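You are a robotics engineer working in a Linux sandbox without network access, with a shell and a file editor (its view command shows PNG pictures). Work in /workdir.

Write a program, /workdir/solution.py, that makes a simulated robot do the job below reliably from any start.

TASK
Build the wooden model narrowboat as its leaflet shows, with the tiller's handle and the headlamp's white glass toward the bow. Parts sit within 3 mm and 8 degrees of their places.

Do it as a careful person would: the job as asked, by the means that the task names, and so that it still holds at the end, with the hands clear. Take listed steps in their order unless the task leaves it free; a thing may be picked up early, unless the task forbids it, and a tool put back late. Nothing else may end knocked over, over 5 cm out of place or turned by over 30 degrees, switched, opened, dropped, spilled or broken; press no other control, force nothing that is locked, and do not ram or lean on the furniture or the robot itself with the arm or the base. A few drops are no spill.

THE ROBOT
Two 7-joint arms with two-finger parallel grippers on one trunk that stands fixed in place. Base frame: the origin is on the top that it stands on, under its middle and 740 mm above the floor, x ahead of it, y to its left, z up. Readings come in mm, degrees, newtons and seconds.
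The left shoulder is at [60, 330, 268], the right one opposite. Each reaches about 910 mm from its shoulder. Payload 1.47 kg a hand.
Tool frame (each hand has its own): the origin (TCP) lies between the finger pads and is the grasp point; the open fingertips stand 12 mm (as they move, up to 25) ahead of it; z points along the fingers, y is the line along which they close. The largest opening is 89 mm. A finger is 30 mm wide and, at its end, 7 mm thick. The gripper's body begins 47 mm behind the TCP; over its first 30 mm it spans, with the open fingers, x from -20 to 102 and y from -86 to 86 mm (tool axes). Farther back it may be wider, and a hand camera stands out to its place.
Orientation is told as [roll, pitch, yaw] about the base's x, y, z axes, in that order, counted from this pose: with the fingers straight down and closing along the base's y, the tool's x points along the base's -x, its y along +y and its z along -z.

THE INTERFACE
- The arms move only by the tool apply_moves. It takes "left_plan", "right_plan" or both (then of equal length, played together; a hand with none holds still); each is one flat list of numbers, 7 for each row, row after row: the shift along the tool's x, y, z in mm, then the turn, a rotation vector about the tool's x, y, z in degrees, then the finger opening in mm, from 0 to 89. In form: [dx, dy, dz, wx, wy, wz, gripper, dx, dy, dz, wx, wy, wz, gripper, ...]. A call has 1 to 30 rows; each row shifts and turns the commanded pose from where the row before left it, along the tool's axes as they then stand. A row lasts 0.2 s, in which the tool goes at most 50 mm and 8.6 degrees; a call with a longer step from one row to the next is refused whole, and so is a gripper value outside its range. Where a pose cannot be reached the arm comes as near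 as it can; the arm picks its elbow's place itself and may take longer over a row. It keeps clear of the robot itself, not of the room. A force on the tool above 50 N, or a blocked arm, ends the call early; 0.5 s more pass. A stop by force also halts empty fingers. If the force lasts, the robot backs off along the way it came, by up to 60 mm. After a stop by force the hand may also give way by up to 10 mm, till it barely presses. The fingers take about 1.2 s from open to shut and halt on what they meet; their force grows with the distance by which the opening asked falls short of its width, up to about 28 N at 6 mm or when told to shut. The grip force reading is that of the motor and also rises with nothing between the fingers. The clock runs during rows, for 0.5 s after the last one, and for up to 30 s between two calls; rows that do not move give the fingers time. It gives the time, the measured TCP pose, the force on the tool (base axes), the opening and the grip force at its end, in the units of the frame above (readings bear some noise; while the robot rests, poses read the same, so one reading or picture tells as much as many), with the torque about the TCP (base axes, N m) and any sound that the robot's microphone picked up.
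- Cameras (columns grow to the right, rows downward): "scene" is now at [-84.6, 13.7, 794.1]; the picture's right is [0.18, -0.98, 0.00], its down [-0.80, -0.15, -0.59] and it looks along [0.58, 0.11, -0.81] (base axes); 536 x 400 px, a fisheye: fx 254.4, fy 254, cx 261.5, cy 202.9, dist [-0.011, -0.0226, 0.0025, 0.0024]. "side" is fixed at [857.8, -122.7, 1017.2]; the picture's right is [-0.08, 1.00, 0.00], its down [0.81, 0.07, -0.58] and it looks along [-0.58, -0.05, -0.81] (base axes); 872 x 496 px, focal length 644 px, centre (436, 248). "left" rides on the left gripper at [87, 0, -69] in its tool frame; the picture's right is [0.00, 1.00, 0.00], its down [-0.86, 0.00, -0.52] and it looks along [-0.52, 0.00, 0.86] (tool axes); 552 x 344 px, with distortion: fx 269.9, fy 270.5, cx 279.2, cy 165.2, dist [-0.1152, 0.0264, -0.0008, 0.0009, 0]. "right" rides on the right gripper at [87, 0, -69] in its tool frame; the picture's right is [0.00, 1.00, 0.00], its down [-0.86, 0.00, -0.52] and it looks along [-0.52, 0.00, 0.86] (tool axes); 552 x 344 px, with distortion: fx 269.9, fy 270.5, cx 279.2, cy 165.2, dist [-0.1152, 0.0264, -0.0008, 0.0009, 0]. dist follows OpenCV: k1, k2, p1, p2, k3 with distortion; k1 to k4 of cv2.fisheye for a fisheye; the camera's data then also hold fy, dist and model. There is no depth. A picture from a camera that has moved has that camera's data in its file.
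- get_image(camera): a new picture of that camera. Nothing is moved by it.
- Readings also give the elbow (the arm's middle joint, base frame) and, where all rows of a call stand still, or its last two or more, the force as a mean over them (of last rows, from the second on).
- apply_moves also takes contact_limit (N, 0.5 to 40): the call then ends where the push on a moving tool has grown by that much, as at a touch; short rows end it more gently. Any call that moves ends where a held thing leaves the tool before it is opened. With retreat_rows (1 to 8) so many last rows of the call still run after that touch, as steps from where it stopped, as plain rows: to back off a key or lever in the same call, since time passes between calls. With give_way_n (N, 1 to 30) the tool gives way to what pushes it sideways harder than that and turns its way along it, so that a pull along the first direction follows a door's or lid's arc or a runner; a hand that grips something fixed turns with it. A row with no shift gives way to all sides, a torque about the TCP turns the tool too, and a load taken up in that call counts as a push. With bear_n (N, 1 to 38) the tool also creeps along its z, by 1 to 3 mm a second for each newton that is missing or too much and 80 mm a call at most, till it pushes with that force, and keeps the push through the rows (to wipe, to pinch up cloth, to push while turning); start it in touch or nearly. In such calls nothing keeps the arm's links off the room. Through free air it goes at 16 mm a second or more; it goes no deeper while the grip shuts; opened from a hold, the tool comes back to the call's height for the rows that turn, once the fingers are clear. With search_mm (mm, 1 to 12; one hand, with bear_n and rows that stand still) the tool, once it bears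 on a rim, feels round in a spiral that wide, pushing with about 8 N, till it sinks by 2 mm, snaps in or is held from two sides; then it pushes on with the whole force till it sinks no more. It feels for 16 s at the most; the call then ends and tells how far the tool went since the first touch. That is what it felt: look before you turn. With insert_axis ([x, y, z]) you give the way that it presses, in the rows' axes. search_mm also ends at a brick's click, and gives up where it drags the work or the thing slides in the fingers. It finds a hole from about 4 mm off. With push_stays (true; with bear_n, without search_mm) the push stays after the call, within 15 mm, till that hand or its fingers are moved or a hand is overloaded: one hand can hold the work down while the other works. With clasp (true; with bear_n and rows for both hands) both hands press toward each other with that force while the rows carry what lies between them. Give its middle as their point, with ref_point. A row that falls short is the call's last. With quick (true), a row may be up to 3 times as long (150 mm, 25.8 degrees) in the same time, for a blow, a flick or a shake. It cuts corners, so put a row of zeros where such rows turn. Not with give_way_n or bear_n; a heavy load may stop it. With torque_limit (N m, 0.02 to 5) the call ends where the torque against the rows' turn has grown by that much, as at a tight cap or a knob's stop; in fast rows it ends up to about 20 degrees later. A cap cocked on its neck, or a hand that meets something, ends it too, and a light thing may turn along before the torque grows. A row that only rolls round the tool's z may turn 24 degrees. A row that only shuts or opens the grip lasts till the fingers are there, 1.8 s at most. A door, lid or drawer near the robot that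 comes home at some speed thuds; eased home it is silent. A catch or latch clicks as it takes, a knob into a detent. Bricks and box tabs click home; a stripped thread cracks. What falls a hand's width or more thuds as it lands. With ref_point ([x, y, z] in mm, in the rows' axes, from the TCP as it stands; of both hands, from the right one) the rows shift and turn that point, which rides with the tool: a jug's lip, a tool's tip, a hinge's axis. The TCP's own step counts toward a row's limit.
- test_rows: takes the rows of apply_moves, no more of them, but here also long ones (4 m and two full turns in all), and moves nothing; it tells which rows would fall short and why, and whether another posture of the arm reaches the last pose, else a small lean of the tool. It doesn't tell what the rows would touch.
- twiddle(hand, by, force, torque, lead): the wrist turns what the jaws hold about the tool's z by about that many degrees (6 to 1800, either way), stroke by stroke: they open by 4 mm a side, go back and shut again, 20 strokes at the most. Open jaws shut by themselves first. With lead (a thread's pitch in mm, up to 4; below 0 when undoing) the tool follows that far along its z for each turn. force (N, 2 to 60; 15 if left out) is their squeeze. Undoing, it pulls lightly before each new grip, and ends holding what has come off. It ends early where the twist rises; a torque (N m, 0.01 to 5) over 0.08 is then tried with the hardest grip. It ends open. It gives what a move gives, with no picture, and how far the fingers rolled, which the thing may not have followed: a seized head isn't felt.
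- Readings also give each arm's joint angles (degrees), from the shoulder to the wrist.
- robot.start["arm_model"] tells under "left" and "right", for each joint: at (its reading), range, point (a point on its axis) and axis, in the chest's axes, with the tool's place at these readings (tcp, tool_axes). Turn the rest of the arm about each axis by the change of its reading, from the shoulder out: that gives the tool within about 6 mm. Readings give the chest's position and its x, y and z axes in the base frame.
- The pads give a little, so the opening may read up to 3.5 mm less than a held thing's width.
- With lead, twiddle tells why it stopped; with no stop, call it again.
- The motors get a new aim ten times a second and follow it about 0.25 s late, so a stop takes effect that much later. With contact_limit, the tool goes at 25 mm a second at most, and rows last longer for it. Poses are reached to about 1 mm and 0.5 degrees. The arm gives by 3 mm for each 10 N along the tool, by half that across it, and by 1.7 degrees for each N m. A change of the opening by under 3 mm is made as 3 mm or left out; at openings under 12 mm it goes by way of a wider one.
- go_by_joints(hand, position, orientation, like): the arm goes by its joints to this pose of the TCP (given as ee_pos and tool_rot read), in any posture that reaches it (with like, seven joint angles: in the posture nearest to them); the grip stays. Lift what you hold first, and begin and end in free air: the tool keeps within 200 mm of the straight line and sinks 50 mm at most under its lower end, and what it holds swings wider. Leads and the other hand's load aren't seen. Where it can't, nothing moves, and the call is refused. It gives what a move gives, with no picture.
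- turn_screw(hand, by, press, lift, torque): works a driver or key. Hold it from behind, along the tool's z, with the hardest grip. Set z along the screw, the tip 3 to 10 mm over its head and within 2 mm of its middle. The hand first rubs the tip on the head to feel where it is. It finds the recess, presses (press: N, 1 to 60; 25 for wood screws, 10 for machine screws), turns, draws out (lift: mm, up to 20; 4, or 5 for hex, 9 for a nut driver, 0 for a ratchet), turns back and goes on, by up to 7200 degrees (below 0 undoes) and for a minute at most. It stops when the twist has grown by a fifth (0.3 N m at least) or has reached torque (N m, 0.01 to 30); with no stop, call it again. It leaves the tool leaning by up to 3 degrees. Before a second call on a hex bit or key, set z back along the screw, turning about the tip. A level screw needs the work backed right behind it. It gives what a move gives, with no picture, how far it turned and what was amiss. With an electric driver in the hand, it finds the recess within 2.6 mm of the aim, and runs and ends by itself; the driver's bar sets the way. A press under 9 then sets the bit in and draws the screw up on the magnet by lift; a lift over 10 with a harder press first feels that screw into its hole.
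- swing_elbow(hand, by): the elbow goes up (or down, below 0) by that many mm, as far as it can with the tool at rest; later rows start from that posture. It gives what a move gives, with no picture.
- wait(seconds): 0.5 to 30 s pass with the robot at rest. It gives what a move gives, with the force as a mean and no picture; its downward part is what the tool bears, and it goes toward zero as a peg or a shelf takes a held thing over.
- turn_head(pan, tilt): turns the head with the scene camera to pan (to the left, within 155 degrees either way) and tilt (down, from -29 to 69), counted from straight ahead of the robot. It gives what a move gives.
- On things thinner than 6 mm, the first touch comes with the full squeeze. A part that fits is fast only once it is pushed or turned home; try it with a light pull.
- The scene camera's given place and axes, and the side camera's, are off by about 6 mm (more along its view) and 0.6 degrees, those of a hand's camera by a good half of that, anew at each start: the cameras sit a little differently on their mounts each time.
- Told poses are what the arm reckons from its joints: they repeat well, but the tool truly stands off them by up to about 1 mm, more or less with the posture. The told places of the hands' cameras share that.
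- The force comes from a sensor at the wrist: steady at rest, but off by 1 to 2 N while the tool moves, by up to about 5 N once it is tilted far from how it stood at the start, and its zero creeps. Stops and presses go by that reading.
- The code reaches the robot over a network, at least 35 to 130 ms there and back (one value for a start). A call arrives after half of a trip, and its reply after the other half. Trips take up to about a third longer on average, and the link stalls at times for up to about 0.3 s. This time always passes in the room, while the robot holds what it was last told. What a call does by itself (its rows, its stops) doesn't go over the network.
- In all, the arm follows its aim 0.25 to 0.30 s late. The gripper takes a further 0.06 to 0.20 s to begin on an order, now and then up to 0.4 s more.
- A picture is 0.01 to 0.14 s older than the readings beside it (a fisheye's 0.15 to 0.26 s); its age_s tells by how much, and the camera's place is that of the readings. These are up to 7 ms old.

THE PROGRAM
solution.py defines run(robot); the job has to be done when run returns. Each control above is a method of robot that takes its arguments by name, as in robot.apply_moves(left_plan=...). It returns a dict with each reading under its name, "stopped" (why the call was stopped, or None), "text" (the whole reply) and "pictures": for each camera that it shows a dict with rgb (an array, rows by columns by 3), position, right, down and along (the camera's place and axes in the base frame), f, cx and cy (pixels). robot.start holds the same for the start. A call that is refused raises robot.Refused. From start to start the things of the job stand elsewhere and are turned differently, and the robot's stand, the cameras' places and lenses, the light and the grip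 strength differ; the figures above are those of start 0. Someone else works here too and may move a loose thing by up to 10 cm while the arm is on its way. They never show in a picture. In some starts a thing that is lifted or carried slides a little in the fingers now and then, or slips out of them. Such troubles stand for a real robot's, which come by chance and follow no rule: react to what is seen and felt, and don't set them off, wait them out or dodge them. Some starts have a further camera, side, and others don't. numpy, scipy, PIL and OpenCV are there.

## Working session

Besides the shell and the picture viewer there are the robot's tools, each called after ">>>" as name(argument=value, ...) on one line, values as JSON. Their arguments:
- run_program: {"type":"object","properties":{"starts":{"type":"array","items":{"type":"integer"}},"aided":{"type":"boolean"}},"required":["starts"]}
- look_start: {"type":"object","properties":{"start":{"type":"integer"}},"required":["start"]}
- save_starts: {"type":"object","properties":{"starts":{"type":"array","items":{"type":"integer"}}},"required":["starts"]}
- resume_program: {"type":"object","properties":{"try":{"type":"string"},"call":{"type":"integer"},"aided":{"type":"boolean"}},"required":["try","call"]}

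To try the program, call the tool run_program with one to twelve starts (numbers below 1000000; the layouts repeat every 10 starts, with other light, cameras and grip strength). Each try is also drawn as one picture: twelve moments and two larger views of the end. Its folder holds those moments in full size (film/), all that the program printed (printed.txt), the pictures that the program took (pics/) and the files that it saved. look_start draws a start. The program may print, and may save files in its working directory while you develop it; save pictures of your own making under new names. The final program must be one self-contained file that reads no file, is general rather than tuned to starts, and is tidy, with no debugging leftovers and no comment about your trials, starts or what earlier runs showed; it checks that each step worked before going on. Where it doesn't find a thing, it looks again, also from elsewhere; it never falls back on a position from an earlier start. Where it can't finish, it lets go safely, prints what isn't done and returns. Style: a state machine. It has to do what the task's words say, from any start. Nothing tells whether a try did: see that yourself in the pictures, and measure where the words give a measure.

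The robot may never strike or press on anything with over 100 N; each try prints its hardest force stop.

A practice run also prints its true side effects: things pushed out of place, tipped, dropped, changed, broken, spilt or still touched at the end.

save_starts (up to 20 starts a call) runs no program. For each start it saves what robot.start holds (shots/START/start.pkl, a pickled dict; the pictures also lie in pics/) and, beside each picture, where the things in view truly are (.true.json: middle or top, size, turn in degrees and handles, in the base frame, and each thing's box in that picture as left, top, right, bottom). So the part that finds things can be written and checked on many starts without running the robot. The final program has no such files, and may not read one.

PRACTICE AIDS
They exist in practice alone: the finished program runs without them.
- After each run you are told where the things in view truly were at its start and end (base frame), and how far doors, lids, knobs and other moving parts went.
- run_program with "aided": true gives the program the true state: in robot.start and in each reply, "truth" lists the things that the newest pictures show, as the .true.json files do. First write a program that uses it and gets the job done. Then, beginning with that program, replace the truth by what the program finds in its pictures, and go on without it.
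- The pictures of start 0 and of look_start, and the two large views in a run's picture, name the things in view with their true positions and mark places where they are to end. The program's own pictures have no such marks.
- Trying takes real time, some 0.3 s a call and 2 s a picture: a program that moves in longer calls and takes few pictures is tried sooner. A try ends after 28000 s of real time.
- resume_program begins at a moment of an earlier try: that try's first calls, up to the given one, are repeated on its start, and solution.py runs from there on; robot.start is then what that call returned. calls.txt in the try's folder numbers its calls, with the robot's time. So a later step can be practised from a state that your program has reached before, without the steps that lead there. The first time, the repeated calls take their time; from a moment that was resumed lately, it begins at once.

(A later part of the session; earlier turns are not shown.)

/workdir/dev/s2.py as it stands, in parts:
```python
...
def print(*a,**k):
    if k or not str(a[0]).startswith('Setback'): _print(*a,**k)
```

>>> run_program(starts=[290,291,292,293,294,295,296,297,298,299])

```text
start 290: the program ran to its end; ended at 1292 s after 738 calls; force stops 0; side effects: none; picture: runs/051_start290/film.png
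truly, at the start (base frame, mm): model hull middle [210.0, -70.0, 26.0], turned -77.0 degrees; red cabin middle [381.0, 282.0, 21.0], turned 128.0 degrees; blue cabin middle [366.0, 375.0, 17.0], turned -8.0 degrees; green cabin middle [193.0, 228.0, 21.0], turned 97.0 degrees; cabin roof middle [368.0, -77.0, 21.0], turned -82.0 degrees; model chimney middle [424.0, -538.0, 7.0], turned 30.0 degrees; model water can middle [137.0, -500.0, 10.0], turned 63.0 degrees; mushroom vent middle [375.0, -241.0, 12.0], turned -156.0 degrees; mushroom vent middle [515.0, -353.0, 12.0], turned 147.0 degrees; model life ring middle [177.0, -457.0, 5.0], turned 163.0 degrees; model tiller middle [381.0, -346.0, 6.0], turned 152.0 degrees; bow board middle [257.0, -500.0, 32.0], turned -91.0 degrees; model headlamp middle [171.0, -315.0, 18.0], turned -96.0 degrees; model boat leaflet middle [535.0, -63.0, 133.0], turned -91.0 degrees; roof rest middle [368.0, -77.0, 6.0], turned -82.0 degrees; peg board middle [294.0, -423.0, 8.0], turned -91.0 degrees
truly, at the end (base frame, mm): model hull middle [210.0, -70.0, 26.0], turned -77.0 degrees; red cabin middle [186.0, 33.0, 63.0], turned 103.0 degrees; blue cabin middle [200.0, -28.0, 59.0], turned -77.0 degrees; green cabin middle [219.0, -110.0, 63.0], turned 103.0 degrees; cabin roof middle [205.0, -50.0, 85.0], turned -77.0 degrees; model chimney middle [181.0, 55.0, 98.0], turned -24.0 degrees; model water can middle [192.0, 4.0, 93.0], turned 179.0 degrees; mushroom vent middle [201.0, -35.0, 88.0], turned -109.0 degrees; mushroom vent middle [228.0, -149.0, 88.0], turned -140.0 degrees; model life ring middle [211.0, -77.0, 89.0], turned -138.0 degrees; model tiller middle [174.0, 88.0, 63.0], turned -77.0 degrees; bow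 board middle [238.0, -192.0, 58.0], turned 103.0 degrees; model headlamp middle [246.0, -229.0, 51.0], turned -78.0 degrees
Setback in CARRY: the right arm was stopped on its way: stopped in row 5 (right hand): the held thing left the tool; the commanded pose is now the measured one
The narrowboat is built.

start 291: the program ran to its end; ended at 1382 s after 773 calls; force stops 0; side effects: none; picture: runs/051_start291/film.png
truly, at the start (base frame, mm): model hull middle [205.0, 80.0, 26.0], turned -90.0 degrees; red cabin middle [408.0, 454.0, 21.0], turned -66.0 degrees; blue cabin middle [282.0, 543.0, 17.0], turned -70.0 degrees; green cabin middle [229.0, 377.0, 21.0], turned -15.0 degrees; cabin roof middle [322.0, 109.0, 21.0], turned 87.0 degrees; model chimney middle [97.0, -151.0, 7.0], turned 116.0 degrees; model water can middle [322.0, -56.0, 10.0], turned -78.0 degrees; mushroom vent middle [372.0, -215.0, 12.0], turned -169.0 degrees; model life ring middle [330.0, -410.0, 5.0], turned 158.0 degrees; model tiller middle [367.0, -281.0, 6.0], turned 168.0 degrees; bow board middle [207.0, -379.0, 32.0], turned -92.0 degrees; model headlamp middle [110.0, -41.0, 18.0], turned 164.0 degrees; model boat leaflet middle [489.0, 127.0, 133.0], turned -92.0 degrees; black relay middle [570.0, -220.0, 26.0], turned 0.0 degrees; large orange fuse middle [624.0, -165.0, 23.0], turned -90.0 degrees; large blue fuse middle [624.0, -205.0, 23.0], turned -90.0 degrees
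truly, at the end (base frame, mm): model hull middle [205.0, 80.0, 26.0], turned -90.0 degrees; red cabin middle [205.0, 185.0, 63.0], turned -90.0 degrees; blue cabin middle [205.0, 124.0, 59.0], turned -90.0 degrees; green cabin middle [205.0, 38.0, 63.0], turned -90.0 degrees; cabin roof middle [206.0, 100.0, 85.0], turned -90.0 degrees; model chimney middle [206.0, 207.0, 98.0], turned 55.0 degrees; model water can middle [206.0, 155.0, 93.0], turned -54.0 degrees; mushroom vent middle [206.0, 115.0, 88.0], turned -166.0 degrees; model life ring middle [206.0, 72.0, 89.0], turned -107.0 degrees; model tiller middle [205.0, 242.0, 63.0], turned -91.0 degrees; bow board middle [205.0, -45.0, 58.0], turned 90.0 degrees; model headlamp middle [205.0, -82.0, 51.0], turned -91.0 degrees
The narrowboat is built.

start 292: the program ran to its end; ended at 1239 s after 750 calls; force stops 0; side effects: none; picture: runs/051_start292/film.png
truly, at the start (base frame, mm): model hull middle [264.0, -89.0, 26.0], turned -91.0 degrees; red cabin middle [445.0, 209.0, 21.0], turned -177.0 degrees; blue cabin middle [117.0, -11.0, 17.0], turned -24.0 degrees; green cabin middle [212.0, 222.0, 21.0], turned -92.0 degrees; cabin roof middle [376.0, -31.0, 21.0], turned -86.0 degrees; model chimney middle [104.0, -197.0, 7.0], turned -145.0 degrees; model water can middle [345.0, -296.0, 10.0], turned -167.0 degrees; mushroom vent middle [159.0, -467.0, 12.0], turned -51.0 degrees; mushroom vent middle [174.0, -398.0, 12.0], turned 112.0 degrees; model life ring middle [420.0, -318.0, 5.0], turned -89.0 degrees; model tiller middle [265.0, -587.0, 6.0], turned 173.0 degrees; bow board middle [255.0, -503.0, 32.0], turned -90.0 degrees; model headlamp middle [123.0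, -568.0, 18.0], turned 8.0 degrees; model boat leaflet middle [543.0, -50.0, 133.0], turned -91.0 degrees; roof rest middle [376.0, -31.0, 6.0], turned -86.0 degrees; black relay middle [620.0, -370.0, 26.0], turned 0.0 degrees
truly, at the end (base frame, mm): model hull middle [264.0, -89.0, 26.0], turned -91.0 degrees; red cabin middle [265.0, 16.0, 63.0], turned 89.0 degrees; blue cabin middle [264.0, -45.0, 59.0], turned -91.0 degrees; green cabin middle [263.0, -131.0, 63.0], turned -91.0 degrees; cabin roof middle [264.0, -69.0, 85.0], turned -90.0 degrees; model chimney middle [264.0, 38.0, 98.0], turned 74.0 degrees; model water can middle [264.0, -14.0, 93.0], turned -141.0 degrees; mushroom vent middle [264.0, -53.0, 88.0], turned 46.0 degrees; mushroom vent middle [263.0, -171.0, 88.0], turned 177.0 degrees; model life ring middle [263.0, -96.0, 89.0], turned -48.0 degrees; model tiller middle [266.0, 72.0, 63.0], turned -91.0 degrees; bow board middle [263.0, -214.0, 58.0], turned 89.0 degrees; model headlamp middle [263.0, -251.0, 51.0], turned -91.0 degrees
The narrowboat is built.

start 293: the program ran to its end; ended at 1309 s after 775 calls; force stops 0; side effects: none; picture: runs/051_start293/film.png
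truly, at the start (base frame, mm): model hull middle [245.0, 16.0, 26.0], turned -90.0 degrees; red cabin middle [104.0, 174.0, 21.0], turned -101.0 degrees; blue cabin middle [394.0, 355.0, 17.0], turned 5.0 degrees; green cabin middle [518.0, 343.0, 21.0], turned -83.0 degrees; cabin roof middle [357.0, 16.0, 21.0], turned -85.0 degrees; model chimney middle [126.0, 91.0, 7.0], turned -35.0 degrees; model water can middle [459.0, -222.0, 10.0], turned -149.0 degrees; mushroom vent middle [421.0, -265.0, 12.0], turned -6.0 degrees; mushroom vent middle [388.0, -147.0, 12.0], turned 55.0 degrees; model life ring middle [182.0, -284.0, 5.0], turned -169.0 degrees; model tiller middle [348.0, -187.0, 6.0], turned -154.0 degrees; bow board middle [255.0, -403.0, 32.0], turned -90.0 degrees; model headlamp middle [83.0, -133.0, 18.0], turned 80.0 degrees; model boat leaflet middle [526.0, 38.0, 133.0], turned -92.0 degrees; roof rest middle [357.0, 16.0, 6.0], turned -85.0 degrees; peg board middle [290.0, -325.0, 8.0], turned -90.0 degrees
truly, at the end (base frame, mm): model hull middle [245.0, 16.0, 26.0], turned -90.0 degrees; red cabin middle [244.0, 122.0, 63.0], turned 90.0 degrees; blue cabin middle [244.0, 61.0, 59.0], turned -90.0 degrees; green cabin middle [245.0, -25.0, 63.0], turned -89.0 degrees; cabin roof middle [245.0, 37.0, 85.0], turned -90.0 degrees; model chimney middle [244.0, 144.0, 98.0], turned 57.0 degrees; model water can middle [244.0, 93.0, 93.0], turned -35.0 degrees; mushroom vent middle [245.0, -64.0, 88.0], turned 44.0 degrees; mushroom vent middle [245.0, 52.0, 88.0], turned 94.0 degrees; model life ring middle [245.0, 9.0, 89.0], turned -153.0 degrees; model tiller middle [244.0, 178.0, 63.0], turned -89.0 degrees; bow board middle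 [246.0, -109.0, 58.0], turned -90.0 degrees; model headlamp middle [246.0, -146.0, 51.0], turned -90.0 degrees
Setback in CARRY: the left arm was stopped on its way: stopped in row 7 (left hand): the held thing left the tool; the commanded pose is now the measured one
The narrowboat is built.

start 294: the program ran to its end; ended at 1241 s after 738 calls; force stops 0; side effects: none; picture: runs/051_start294/film.png
truly, at the start (base frame, mm): model hull middle [256.0, 29.0, 26.0], turned -90.0 degrees; red cabin middle [481.0, 340.0, 21.0], turned 77.0 degrees; blue cabin middle [283.0, 466.0, 17.0], turned 102.0 degrees; green cabin middle [253.0, 339.0, 21.0], turned 158.0 degrees; cabin roof middle [389.0, 68.0, 21.0], turned -86.0 degrees; model chimney middle [99.0, -64.0, 7.0], turned 63.0 degrees; model water can middle [408.0, -383.0, 10.0], turned -41.0 degrees; mushroom vent middle [135.0, -9.0, 12.0], turned -157.0 degrees; mushroom vent middle [387.0, -144.0, 12.0], turned 20.0 degrees; model life ring middle [310.0, -328.0, 5.0], turned 50.0 degrees; model tiller middle [460.0, -235.0, 6.0], turned 176.0 degrees; bow board middle [162.0, -416.0, 32.0], turned -104.0 degrees; model headlamp middle [382.0, -215.0, 18.0], turned -153.0 degrees; model boat leaflet middle [547.0, 44.0, 133.0], turned -90.0 degrees; roof rest middle [389.0, 68.0, 6.0], turned -86.0 degrees; peg board middle [214.0, -348.0, 8.0], turned -104.0 degrees
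truly, at the end (base frame, mm): model hull middle [256.0, 29.0, 26.0], turned -90.0 degrees; red cabin middle [257.0, 134.0, 63.0], turned 90.0 degrees; blue cabin middle [256.0, 74.0, 59.0], turned 90.0 degrees; green cabin middle [256.0, -12.0, 63.0], turned 90.0 degrees; cabin roof middle [256.0, 49.0, 85.0], turned -90.0 degrees; model chimney middle [257.0, 157.0, 98.0], turned 53.0 degrees; model water can middle [257.0, 105.0, 93.0], turned -37.0 degrees; mushroom vent middle [256.0, 65.0, 88.0], turned 153.0 degrees; mushroom vent middle [255.0, -52.0, 88.0], turned 82.0 degrees; model life ring middle [256.0, 22.0, 89.0], turned 87.0 degrees; model tiller middle [257.0, 191.0, 63.0], turned -90.0 degrees; bow board middle [255.0, -96.0, 58.0], turned -90.0 degrees; model headlamp middle [256.0, -133.0, 51.0], turned -90.0 degrees
The narrowboat is built.

start 295: the program ran to its end; ended at 1166 s after 704 calls; force stops 0; side effects: none; picture: runs/051_start295/film.png
truly, at the start (base frame, mm): model hull middle [245.0, 113.0, 26.0], turned -93.0 degrees; red cabin middle [405.0, 516.0, 21.0], turned 45.0 degrees; blue cabin middle [354.0, 367.0, 17.0], turned -3.0 degrees; green cabin middle [204.0, 464.0, 21.0], turned -147.0 degrees; cabin roof middle [379.0, 137.0, 21.0], turned -87.0 degrees; model chimney middle [438.0, -181.0, 7.0], turned -54.0 degrees; model water can middle [84.0, -128.0, 10.0], turned 81.0 degrees; mushroom vent middle [24.0, 81.0, 12.0], turned -145.0 degrees; mushroom vent middle [497.0, -288.0, 12.0], turned 9.0 degrees; model life ring middle [241.0, -182.0, 21.0], turned -177.0 degrees; model tiller middle [522.0, -153.0, 6.0], turned 47.0 degrees; bow board middle [255.0, -303.0, 32.0],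 turned -90.0 degrees; model headlamp middle [384.0, -52.0, 18.0], turned -93.0 degrees; model boat leaflet middle [528.0, 140.0, 133.0], turned -89.0 degrees; black relay middle [620.0, -170.0, 26.0], turned 0.0 degrees; large orange fuse middle [674.0, -115.0, 23.0], turned -90.0 degrees
truly, at the end (base frame, mm): model hull middle [246.0, 113.0, 26.0], turned -93.0 degrees; red cabin middle [251.0, 218.0, 63.0], turned 87.0 degrees; blue cabin middle [248.0, 157.0, 59.0], turned -93.0 degrees; green cabin middle [244.0, 72.0, 63.0], turned -93.0 degrees; cabin roof middle [247.0, 134.0, 85.0], turned -93.0 degrees; model chimney middle [252.0, 241.0, 98.0], turned 66.0 degrees; model water can middle [249.0, 189.0, 93.0], turned -112.0 degrees; mushroom vent middle [242.0, 32.0, 88.0], turned -168.0 degrees; mushroom vent middle [247.0, 149.0, 88.0], turned 76.0 degrees; model life ring middle [245.0, 106.0, 89.0], turned -100.0 degrees; model tiller middle [254.0, 275.0, 63.0], turned -93.0 degrees; bow board middle [239.0, -11.0, 58.0], turned -93.0 degrees; model headlamp middle [236.0, -49.0, 51.0], turned -93.0 degrees
The narrowboat is built.

start 296: the program ran to its end; ended at 1221 s after 710 calls; force stops 0; side effects: none; picture: runs/051_start296/film.png
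truly, at the start (base frame, mm): model hull middle [255.0, -70.0, 26.0], turned -90.0 degrees; red cabin middle [124.0, 88.0, 21.0], turned -46.0 degrees; blue cabin middle [224.0, 403.0, 17.0], turned -101.0 degrees; green cabin middle [275.0, 256.0, 21.0], turned -36.0 degrees; cabin roof middle [369.0, -33.0, 21.0], turned -92.0 degrees; model chimney middle [411.0, -426.0, 7.0], turned 66.0 degrees; model water can middle [523.0, -311.0, 10.0], turned -152.0 degrees; mushroom vent middle [477.0, -459.0, 12.0], turned -146.0 degrees; mushroom vent middle [45.0, -476.0, 12.0], turned 81.0 degrees; model life ring middle [367.0, -444.0, 15.0], turned 85.0 degrees; model tiller middle [403.0, -288.0, 6.0], turned 81.0 degrees; bow board middle [255.0, -503.0, 32.0], turned -90.0 degrees; model headlamp middle [172.0, -461.0, 18.0], turned -152.0 degrees; model boat leaflet middle [531.0, -22.0, 133.0], turned -90.0 degrees; peg board middle [290.0, -425.0, 8.0], turned -90.0 degrees; roof rest middle [369.0, -33.0, 6.0], turned -92.0 degrees
truly, at the end (base frame, mm): model hull middle [255.0, -71.0, 26.0], turned -90.0 degrees; red cabin middle [255.0, 34.0, 63.0], turned -90.0 degrees; blue cabin middle [255.0, -26.0, 59.0], turned 90.0 degrees; green cabin middle [255.0, -113.0, 63.0], turned -90.0 degrees; cabin roof middle [255.0, -52.0, 85.0], turned -90.0 degrees; model chimney middle [255.0, 56.0, 98.0], turned -51.0 degrees; model water can middle [255.0, 3.0, 93.0], turned -38.0 degrees; mushroom vent middle [255.0, -37.0, 88.0], turned -80.0 degrees; mushroom vent middle [255.0, -153.0, 88.0], turned -168.0 degrees; model life ring middle [255.0, -79.0, 89.0], turned -146.0 degrees; model tiller middle [255.0, 91.0, 63.0], turned -90.0 degrees; bow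 board middle [255.0, -195.0, 58.0], turned 90.0 degrees; model headlamp middle [255.0, -233.0, 51.0], turned -90.0 degrees
Setback in CARRY: the right arm was stopped on its way: stopped in row 7 (right hand): the held thing left the tool; the commanded pose is now the measured one
The narrowboat is built.

start 297: the program ran to its end; ended at 1294 s after 768 calls; force stops 0; side effects: none; picture: runs/051_start297/film.png
truly, at the start (base frame, mm): model hull middle [224.0, 27.0, 26.0], turned -93.0 degrees; red cabin middle [462.0, 328.0, 21.0], turned -78.0 degrees; blue cabin middle [465.0, 478.0, 17.0], turned -59.0 degrees; green cabin middle [207.0, 373.0, 21.0], turned 109.0 degrees; cabin roof middle [367.0, 62.0, 21.0], turned -92.0 degrees; model chimney middle [403.0, -146.0, 7.0], turned -126.0 degrees; model water can middle [296.0, -140.0, 10.0], turned 101.0 degrees; mushroom vent middle [494.0, -330.0, 12.0], turned 108.0 degrees; mushroom vent middle [87.0, -160.0, 12.0], turned -63.0 degrees; model life ring middle [396.0, -466.0, 5.0], turned -127.0 degrees; model tiller middle [390.0, -258.0, 6.0], turned 129.0 degrees; bow board middle [229.0, -441.0, 32.0], turned -86.0 degrees; model headlamp middle [475.0, -215.0, 18.0], turned 39.0 degrees; model boat leaflet middle [534.0, 34.0, 133.0], turned -92.0 degrees; roof rest middle [367.0, 62.0, 6.0], turned -92.0 degrees; peg board middle [259.0, -360.0, 8.0], turned -86.0 degrees
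truly, at the end (base frame, mm): model hull middle [224.0, 27.0, 26.0], turned -93.0 degrees; red cabin middle [230.0, 131.0, 63.0], turned 87.0 degrees; blue cabin middle [227.0, 71.0, 59.0], turned -93.0 degrees; green cabin middle [222.0, -15.0, 63.0], turned 87.0 degrees; cabin roof middle [225.0, 46.0, 85.0], turned -93.0 degrees; model chimney middle [231.0, 153.0, 98.0], turned 67.0 degrees; model water can middle [229.0, 101.0, 93.0], turned -111.0 degrees; mushroom vent middle [226.0, 61.0, 88.0], turned 174.0 degrees; mushroom vent middle [220.0, -55.0, 88.0], turned -37.0 degrees; model life ring middle [225.0, 19.0, 89.0], turned -35.0 degrees; model tiller middle [233.0, 188.0, 63.0], turned -94.0 degrees; bow board middle [217.0, -98.0, 58.0], turned 86.0 degrees; model headlamp middle [215.0, -136.0, 51.0], turned -93.0 degrees
The narrowboat is built.

start 298: the program ran to its end; ended at 1565 s after 920 calls; force stops 0; side effects: none; picture: runs/051_start298/film.png
truly, at the start (base frame, mm): model hull middle [269.0, 189.0, 26.0], turned -89.0 degrees; red cabin middle [63.0, 129.0, 21.0], turned -58.0 degrees; blue cabin middle [343.0, 479.0, 17.0], turned 27.0 degrees; green cabin middle [136.0, 507.0, 21.0], turned 78.0 degrees; cabin roof middle [372.0, 137.0, 21.0], turned -89.0 degrees; model chimney middle [546.0, -305.0, 7.0], turned -52.0 degrees; model water can middle [488.0, -176.0, 10.0], turned 137.0 degrees; mushroom vent middle [406.0, -153.0, 12.0], turned 50.0 degrees; mushroom vent middle [161.0, -283.0, 12.0], turned 82.0 degrees; model life ring middle [184.0, -230.0, 5.0], turned -154.0 degrees; model tiller middle [227.0, -44.0, 6.0], turned -113.0 degrees; bow board middle [257.0, -287.0, 32.0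], turned -92.0 degrees; model headlamp middle [88.0, -234.0, 18.0], turned 120.0 degrees; model boat leaflet middle [541.0, 151.0, 133.0], turned -91.0 degrees; black relay middle [620.0, -170.0, 26.0], turned 0.0 degrees; large orange fuse middle [674.0, -115.0, 23.0], turned -90.0 degrees
truly, at the end (base frame, mm): model hull middle [268.0, 189.0, 26.0], turned -89.0 degrees; red cabin middle [266.0, 294.0, 63.0], turned -89.0 degrees; blue cabin middle [268.0, 233.0, 59.0], turned -89.0 degrees; green cabin middle [269.0, 148.0, 63.0], turned 91.0 degrees; cabin roof middle [267.0, 209.0, 85.0], turned -89.0 degrees; model chimney middle [266.0, 316.0, 98.0], turned -40.0 degrees; model water can middle [267.0, 264.0, 93.0], turned -143.0 degrees; mushroom vent middle [267.0, 224.0, 88.0], turned 101.0 degrees; mushroom vent middle [269.0, 107.0, 88.0], turned 73.0 degrees; model life ring middle [267.0, 181.0, 89.0], turned -151.0 degrees; model tiller middle [265.0, 351.0, 63.0], turned -89.0 degrees; bow board middle [270.0, 64.0, 58.0], turned -89.0 degrees; model headlamp middle [270.0, 26.0, 51.0], turned -89.0 degrees
Setback in RELEASE: a move of the right hand ended early: it fell short
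The narrowboat is built.

start 299: the program ran to its end; ended at 1515 s after 844 calls; force stops 0; side effects: none; picture: runs/051_start299/film.png
truly, at the start (base frame, mm): model hull middle [205.0, -20.0, 26.0], turned -90.0 degrees; red cabin middle [246.0, 258.0, 21.0], turned -45.0 degrees; blue cabin middle [76.0, 204.0, 17.0], turned 38.0 degrees; green cabin middle [382.0, 304.0, 21.0], turned -46.0 degrees; cabin roof middle [330.0, -19.0, 21.0], turned -92.0 degrees; model chimney middle [106.0, -80.0, 7.0], turned 135.0 degrees; model water can middle [351.0, -330.0, 10.0], turned -108.0 degrees; mushroom vent middle [384.0, -478.0, 12.0], turned -173.0 degrees; mushroom vent middle [322.0, -267.0, 12.0], turned -142.0 degrees; model life ring middle [289.0, -181.0, 5.0], turned 108.0 degrees; model tiller middle [105.0, -217.0, 6.0], turned 85.0 degrees; bow board middle [179.0, -446.0, 32.0], turned -87.0 degrees; model headlamp middle [376.0, -380.0, 18.0], turned 88.0 degrees; model boat leaflet middle [483.0, -7.0, 133.0], turned -88.0 degrees; peg board middle [210.0, -367.0, 8.0], turned -87.0 degrees; black relay middle [570.0, -320.0, 26.0], turned 0.0 degrees
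truly, at the end (base frame, mm): model hull middle [205.0, -20.0, 26.0], turned -90.0 degrees; red cabin middle [205.0, 85.0, 63.0], turned -90.0 degrees; blue cabin middle [205.0, 24.0, 59.0], turned 90.0 degrees; green cabin middle [205.0, -62.0, 63.0], turned -90.0 degrees; cabin roof middle [205.0, -1.0, 85.0], turned -90.0 degrees; model chimney middle [205.0, 106.0, 98.0], turned -108.0 degrees; model water can middle [205.0, 54.0, 93.0], turned -37.0 degrees; mushroom vent middle [205.0, 15.0, 88.0], turned -72.0 degrees; mushroom vent middle [205.0, -103.0, 88.0], turned 174.0 degrees; model life ring middle [205.0, -29.0, 89.0], turned 99.0 degrees; model tiller middle [205.0, 141.0, 63.0], turned -90.0 degrees; bow board middle [205.0, -145.0, 58.0], turned 90.0 degrees; model headlamp middle [205.0, -182.0, 51.0], turned -90.0 degrees
Setback in CARRY: the left arm was stopped on its way: stopped in row 5 (left hand): the held thing left the tool; the commanded pose is now the measured one
Setback in GRASP: the left hand was stopped as it rose: stopped in row 5 (left hand): the held thing left the tool; the commanded pose is now the measured one
Setback in GRASP: the left hand was stopped as it rose: stopped in row 5 (left hand): the held thing left the tool; the commanded pose is now the measured one
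The narrowboat is built.
```

```bash
cd /workdir; cat > dev/ver.py <<'EOF'
import numpy as np,sys
names='red blue green roof chimney can vent vent ring tiller board lamp'.split()
seats=dict(red=(-105,63),blue=(-44,59),green=(41.5,63),roof=(-19.5,85),chimney=(-127,98),can=(-75,93),ring=(8,89),tiller=(-161.3,63),board=(125,58),lamp=(162.5,51))
def ver(tag,hull,parts):
    hx,hy,hyaw=hull; P=[(n,p) for n,p in zip(names,parts) if p]
    best=None
    for d in np.arange(-.5,.51,.05):   # the yaw is told in whole degrees
        a=np.radians(hyaw+d); u=np.array([np.cos(a),np.sin(a)]); v=np.array([-u[1],u[0]]); errs=[]
        for n,p in P:
            r=np.array(p[:2])-(hx,hy); al,ac=r@u,r@v
            s=seats.get(n) or ((-35 if al<20 else 82),88)
            errs.append(np.linalg.norm([al-s[0],ac,p[2]-s[1]]))
        if best is None or sum(errs)<sum(best): best=errs
    yaw=[abs((p[3]-hyaw+(180 if n in('roof','tiller','lamp') else 90))%(360 if n in('roof','tiller','lamp') else 180)-(180 if n in('roof','tiller','lamp') else 90)) for n,p in P if len(p)>3]
    print(tag,len(P),'parts; worst mm %.1f (%s)'%(max(best),P[int(np.argmax(best))][0]),'worst yaw',max(yaw))
if __name__=='__main__':
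    ver(290,(210,-70,-77),[(186,33,63,103),(200,-28,59,-77),(219,-110,63,103),(205,-50,85,-77),(181,55,98),(192,4,93),(201,-35,88),(228,-149,88),(211,-77,89),(174,88,63,-77),(238,-192,58,103),(246,-229,51,-78)])
    ver(291,(205,80,-90),[(205,185,63,-90),(205,124,59,-90),(205,38,63,-90),(206,100,85,-90),(206,207,98),(206,155,93),(206,115,88),None,(206,72,89),(205,242,63,-91),(205,-45,58,90),(205,-82,51,-91)])
    ver(292,(264,-89,-91),[(265,16,63,89),(264,-45,59,-91),(263,-131,63,-91),(264,-69,85,-90),(264,38,98),(264,-14,93),(264,-53,88),(263,-171,88),(263,-96,89),(266,72,63,-91),(263,-214,58,89),(263,-251,51,-91)])
    ver(293,(245,16,-90),[(244,122,63,90),(244,61,59,-90),(245,-25,63,-89),(245,37,85,-90),(244,144,98),(244,93,93),(245,-64,88),(245,52,88),(245,9,89),(244,178,63,-89),(246,-109,58,-90),(246,-146,51,-90)])
    ver(294,(256,29,-90),[(257,134,63,90),(256,74,59,90),(256,-12,63,90),(256,49,85,-90),(257,157,98),(257,105,93),(256,65,88),(255,-52,88),(256,22,89),(257,191,63,-90),(255,-96,58,-90),(256,-133,51,-90)])
    ver(295,(246,113,-93),[(251,218,63,87),(248,157,59,-93),(244,72,63,-93),(247,134,85,-93),(252,241,98),(249,189,93),(242,32,88),(247,149,88),(245,106,89),(254,275,63,-93),(239,-11,58,-93),(236,-49,51,-93)])
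    ver(296,(255,-71,-90),[(255,34,63,-90),(255,-26,59,90),(255,-113,63,-90),(255,-52,85,-90),(255,56,98),(255,3,93),(255,-37,88),(255,-153,88),(255,-79,89),(255,91,63,-90),(255,-195,58,90),(255,-233,51,-90)])
    ver(297,(224,27,-93),[(230,131,63,87),(227,71,59,-93),(222,-15,63,87),(225,46,85,-93),(231,153,98),(229,101,93),(226,61,88),(220,-55,88),(225,19,89),(233,188,63,-94),(217,-98,58,86),(215,-136,51,-93)])
    ver(298,(268,189,-89),[(266,294,63,-89),(268,233,59,-89),(269,148,63,91),(267,209,85,-89),(266,316,98),(267,264,93),(267,224,88),(269,107,88),(267,181,89),(265,351,63,-89),(270,64,58,-89),(270,26,51,-89)])
    ver(299,(205,-20,-90),[(205,85,63,-90),(205,24,59,90),(205,-62,63,-90),(205,-1,85,-90),(205,106,98),(205,54,93),(205,15,88),(205,-103,88),(205,-29,89),(205,141,63,-90),(205,-145,58,90),(205,-182,51,-90)])
EOF
python dev/ver.py; ls runs/051_start291 runs/051_start291/film; ls runs/051_start291/pics | sort -n | tail -14
```

```text
290 12 parts; worst mm 1.5 (can) worst yaw 1
291 11 parts; worst mm 1.1 (roof) worst yaw 1
292 12 parts; worst mm 1.4 (ring) worst yaw 1
293 12 parts; worst mm 2.1 (vent) worst yaw 1
294 12 parts; worst mm 1.4 (lamp) worst yaw 0
295 12 parts; worst mm 1.9 (lamp) worst yaw 0
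296 12 parts; worst mm 1.0 (blue) worst yaw 0
297 12 parts; worst mm 1.4 (ring) worst yaw 1
298 12 parts; worst mm 1.1 (ring) worst yaw 0
299 12 parts; worst mm 1.0 (chimney) worst yaw 0
runs/051_start291:
calls.txt
film
film.png
pics
printed.txt
solution.py

runs/051_start291/film:
00_0s.png
01_35s.png
02_89s.png
03_129s.png
04_196s.png
05_328s.png
06_461s.png
07_703s.png
08_823s.png
09_965s.png
10_1188s.png
11_1382s.png
806_right.json
806_right.png
810_right.json
810_right.png
815_right.json
815_right.png
818_right.json
818_right.png
822_right.json
822_right.png
825_right.json
825_right.png
828_right.json
828_right.png
```

View /workdir/runs/051_start291/film.png

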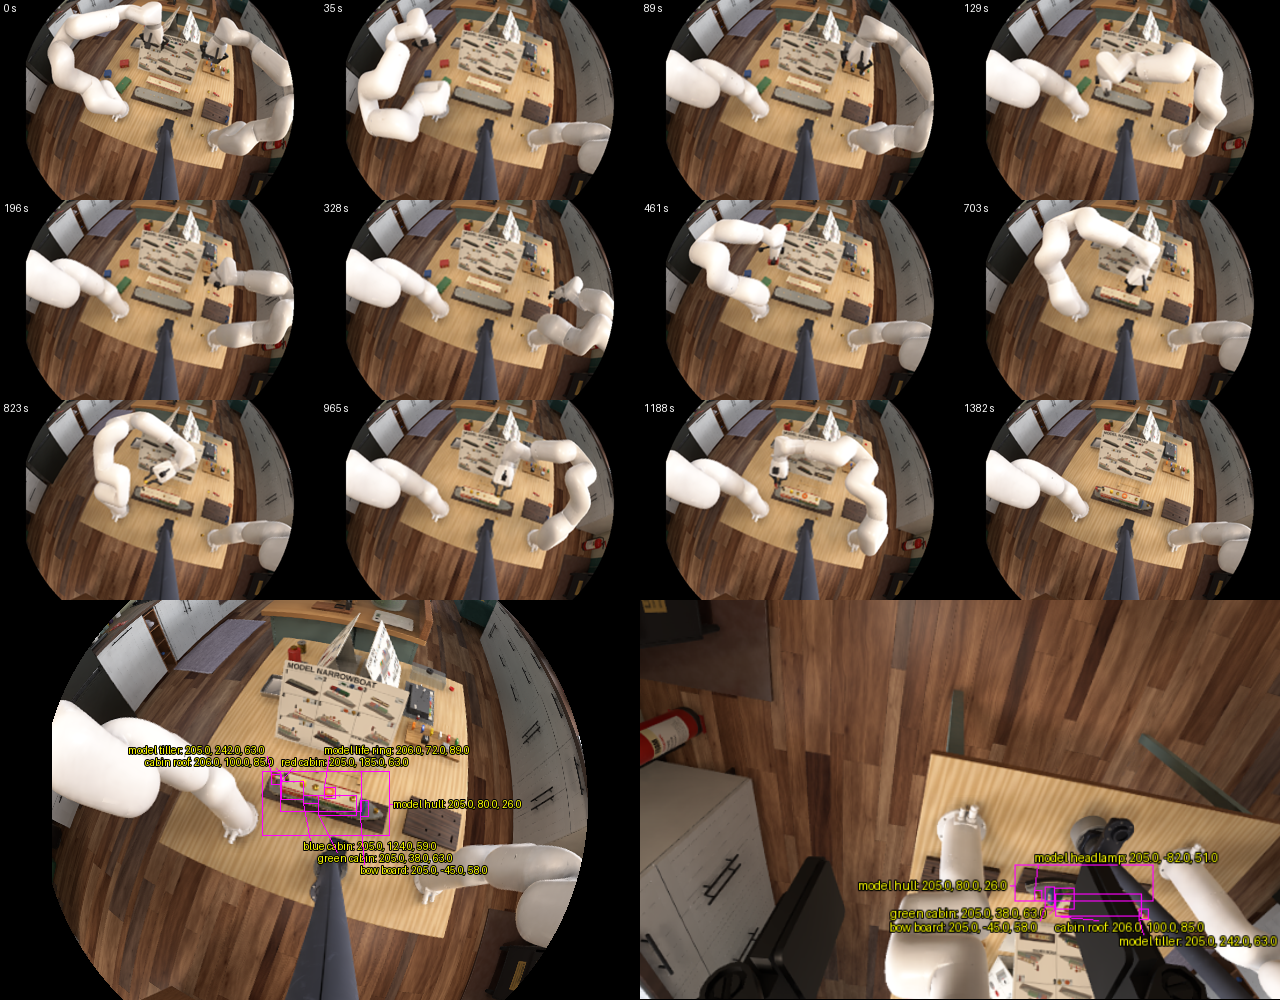

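```bash
cd /workdir; python - <<'EOF'
import cv2,numpy as np
d='runs/051_start291/pics/'
ims=[cv2.imread(d+f'{n}_right.png') for n in (815,822,825,828)]
cv2.imwrite('v/a.png',np.vstack([np.hstack(ims[:2]),np.hstack(ims[2:])]))
EOF
```

```text
(no output)
```

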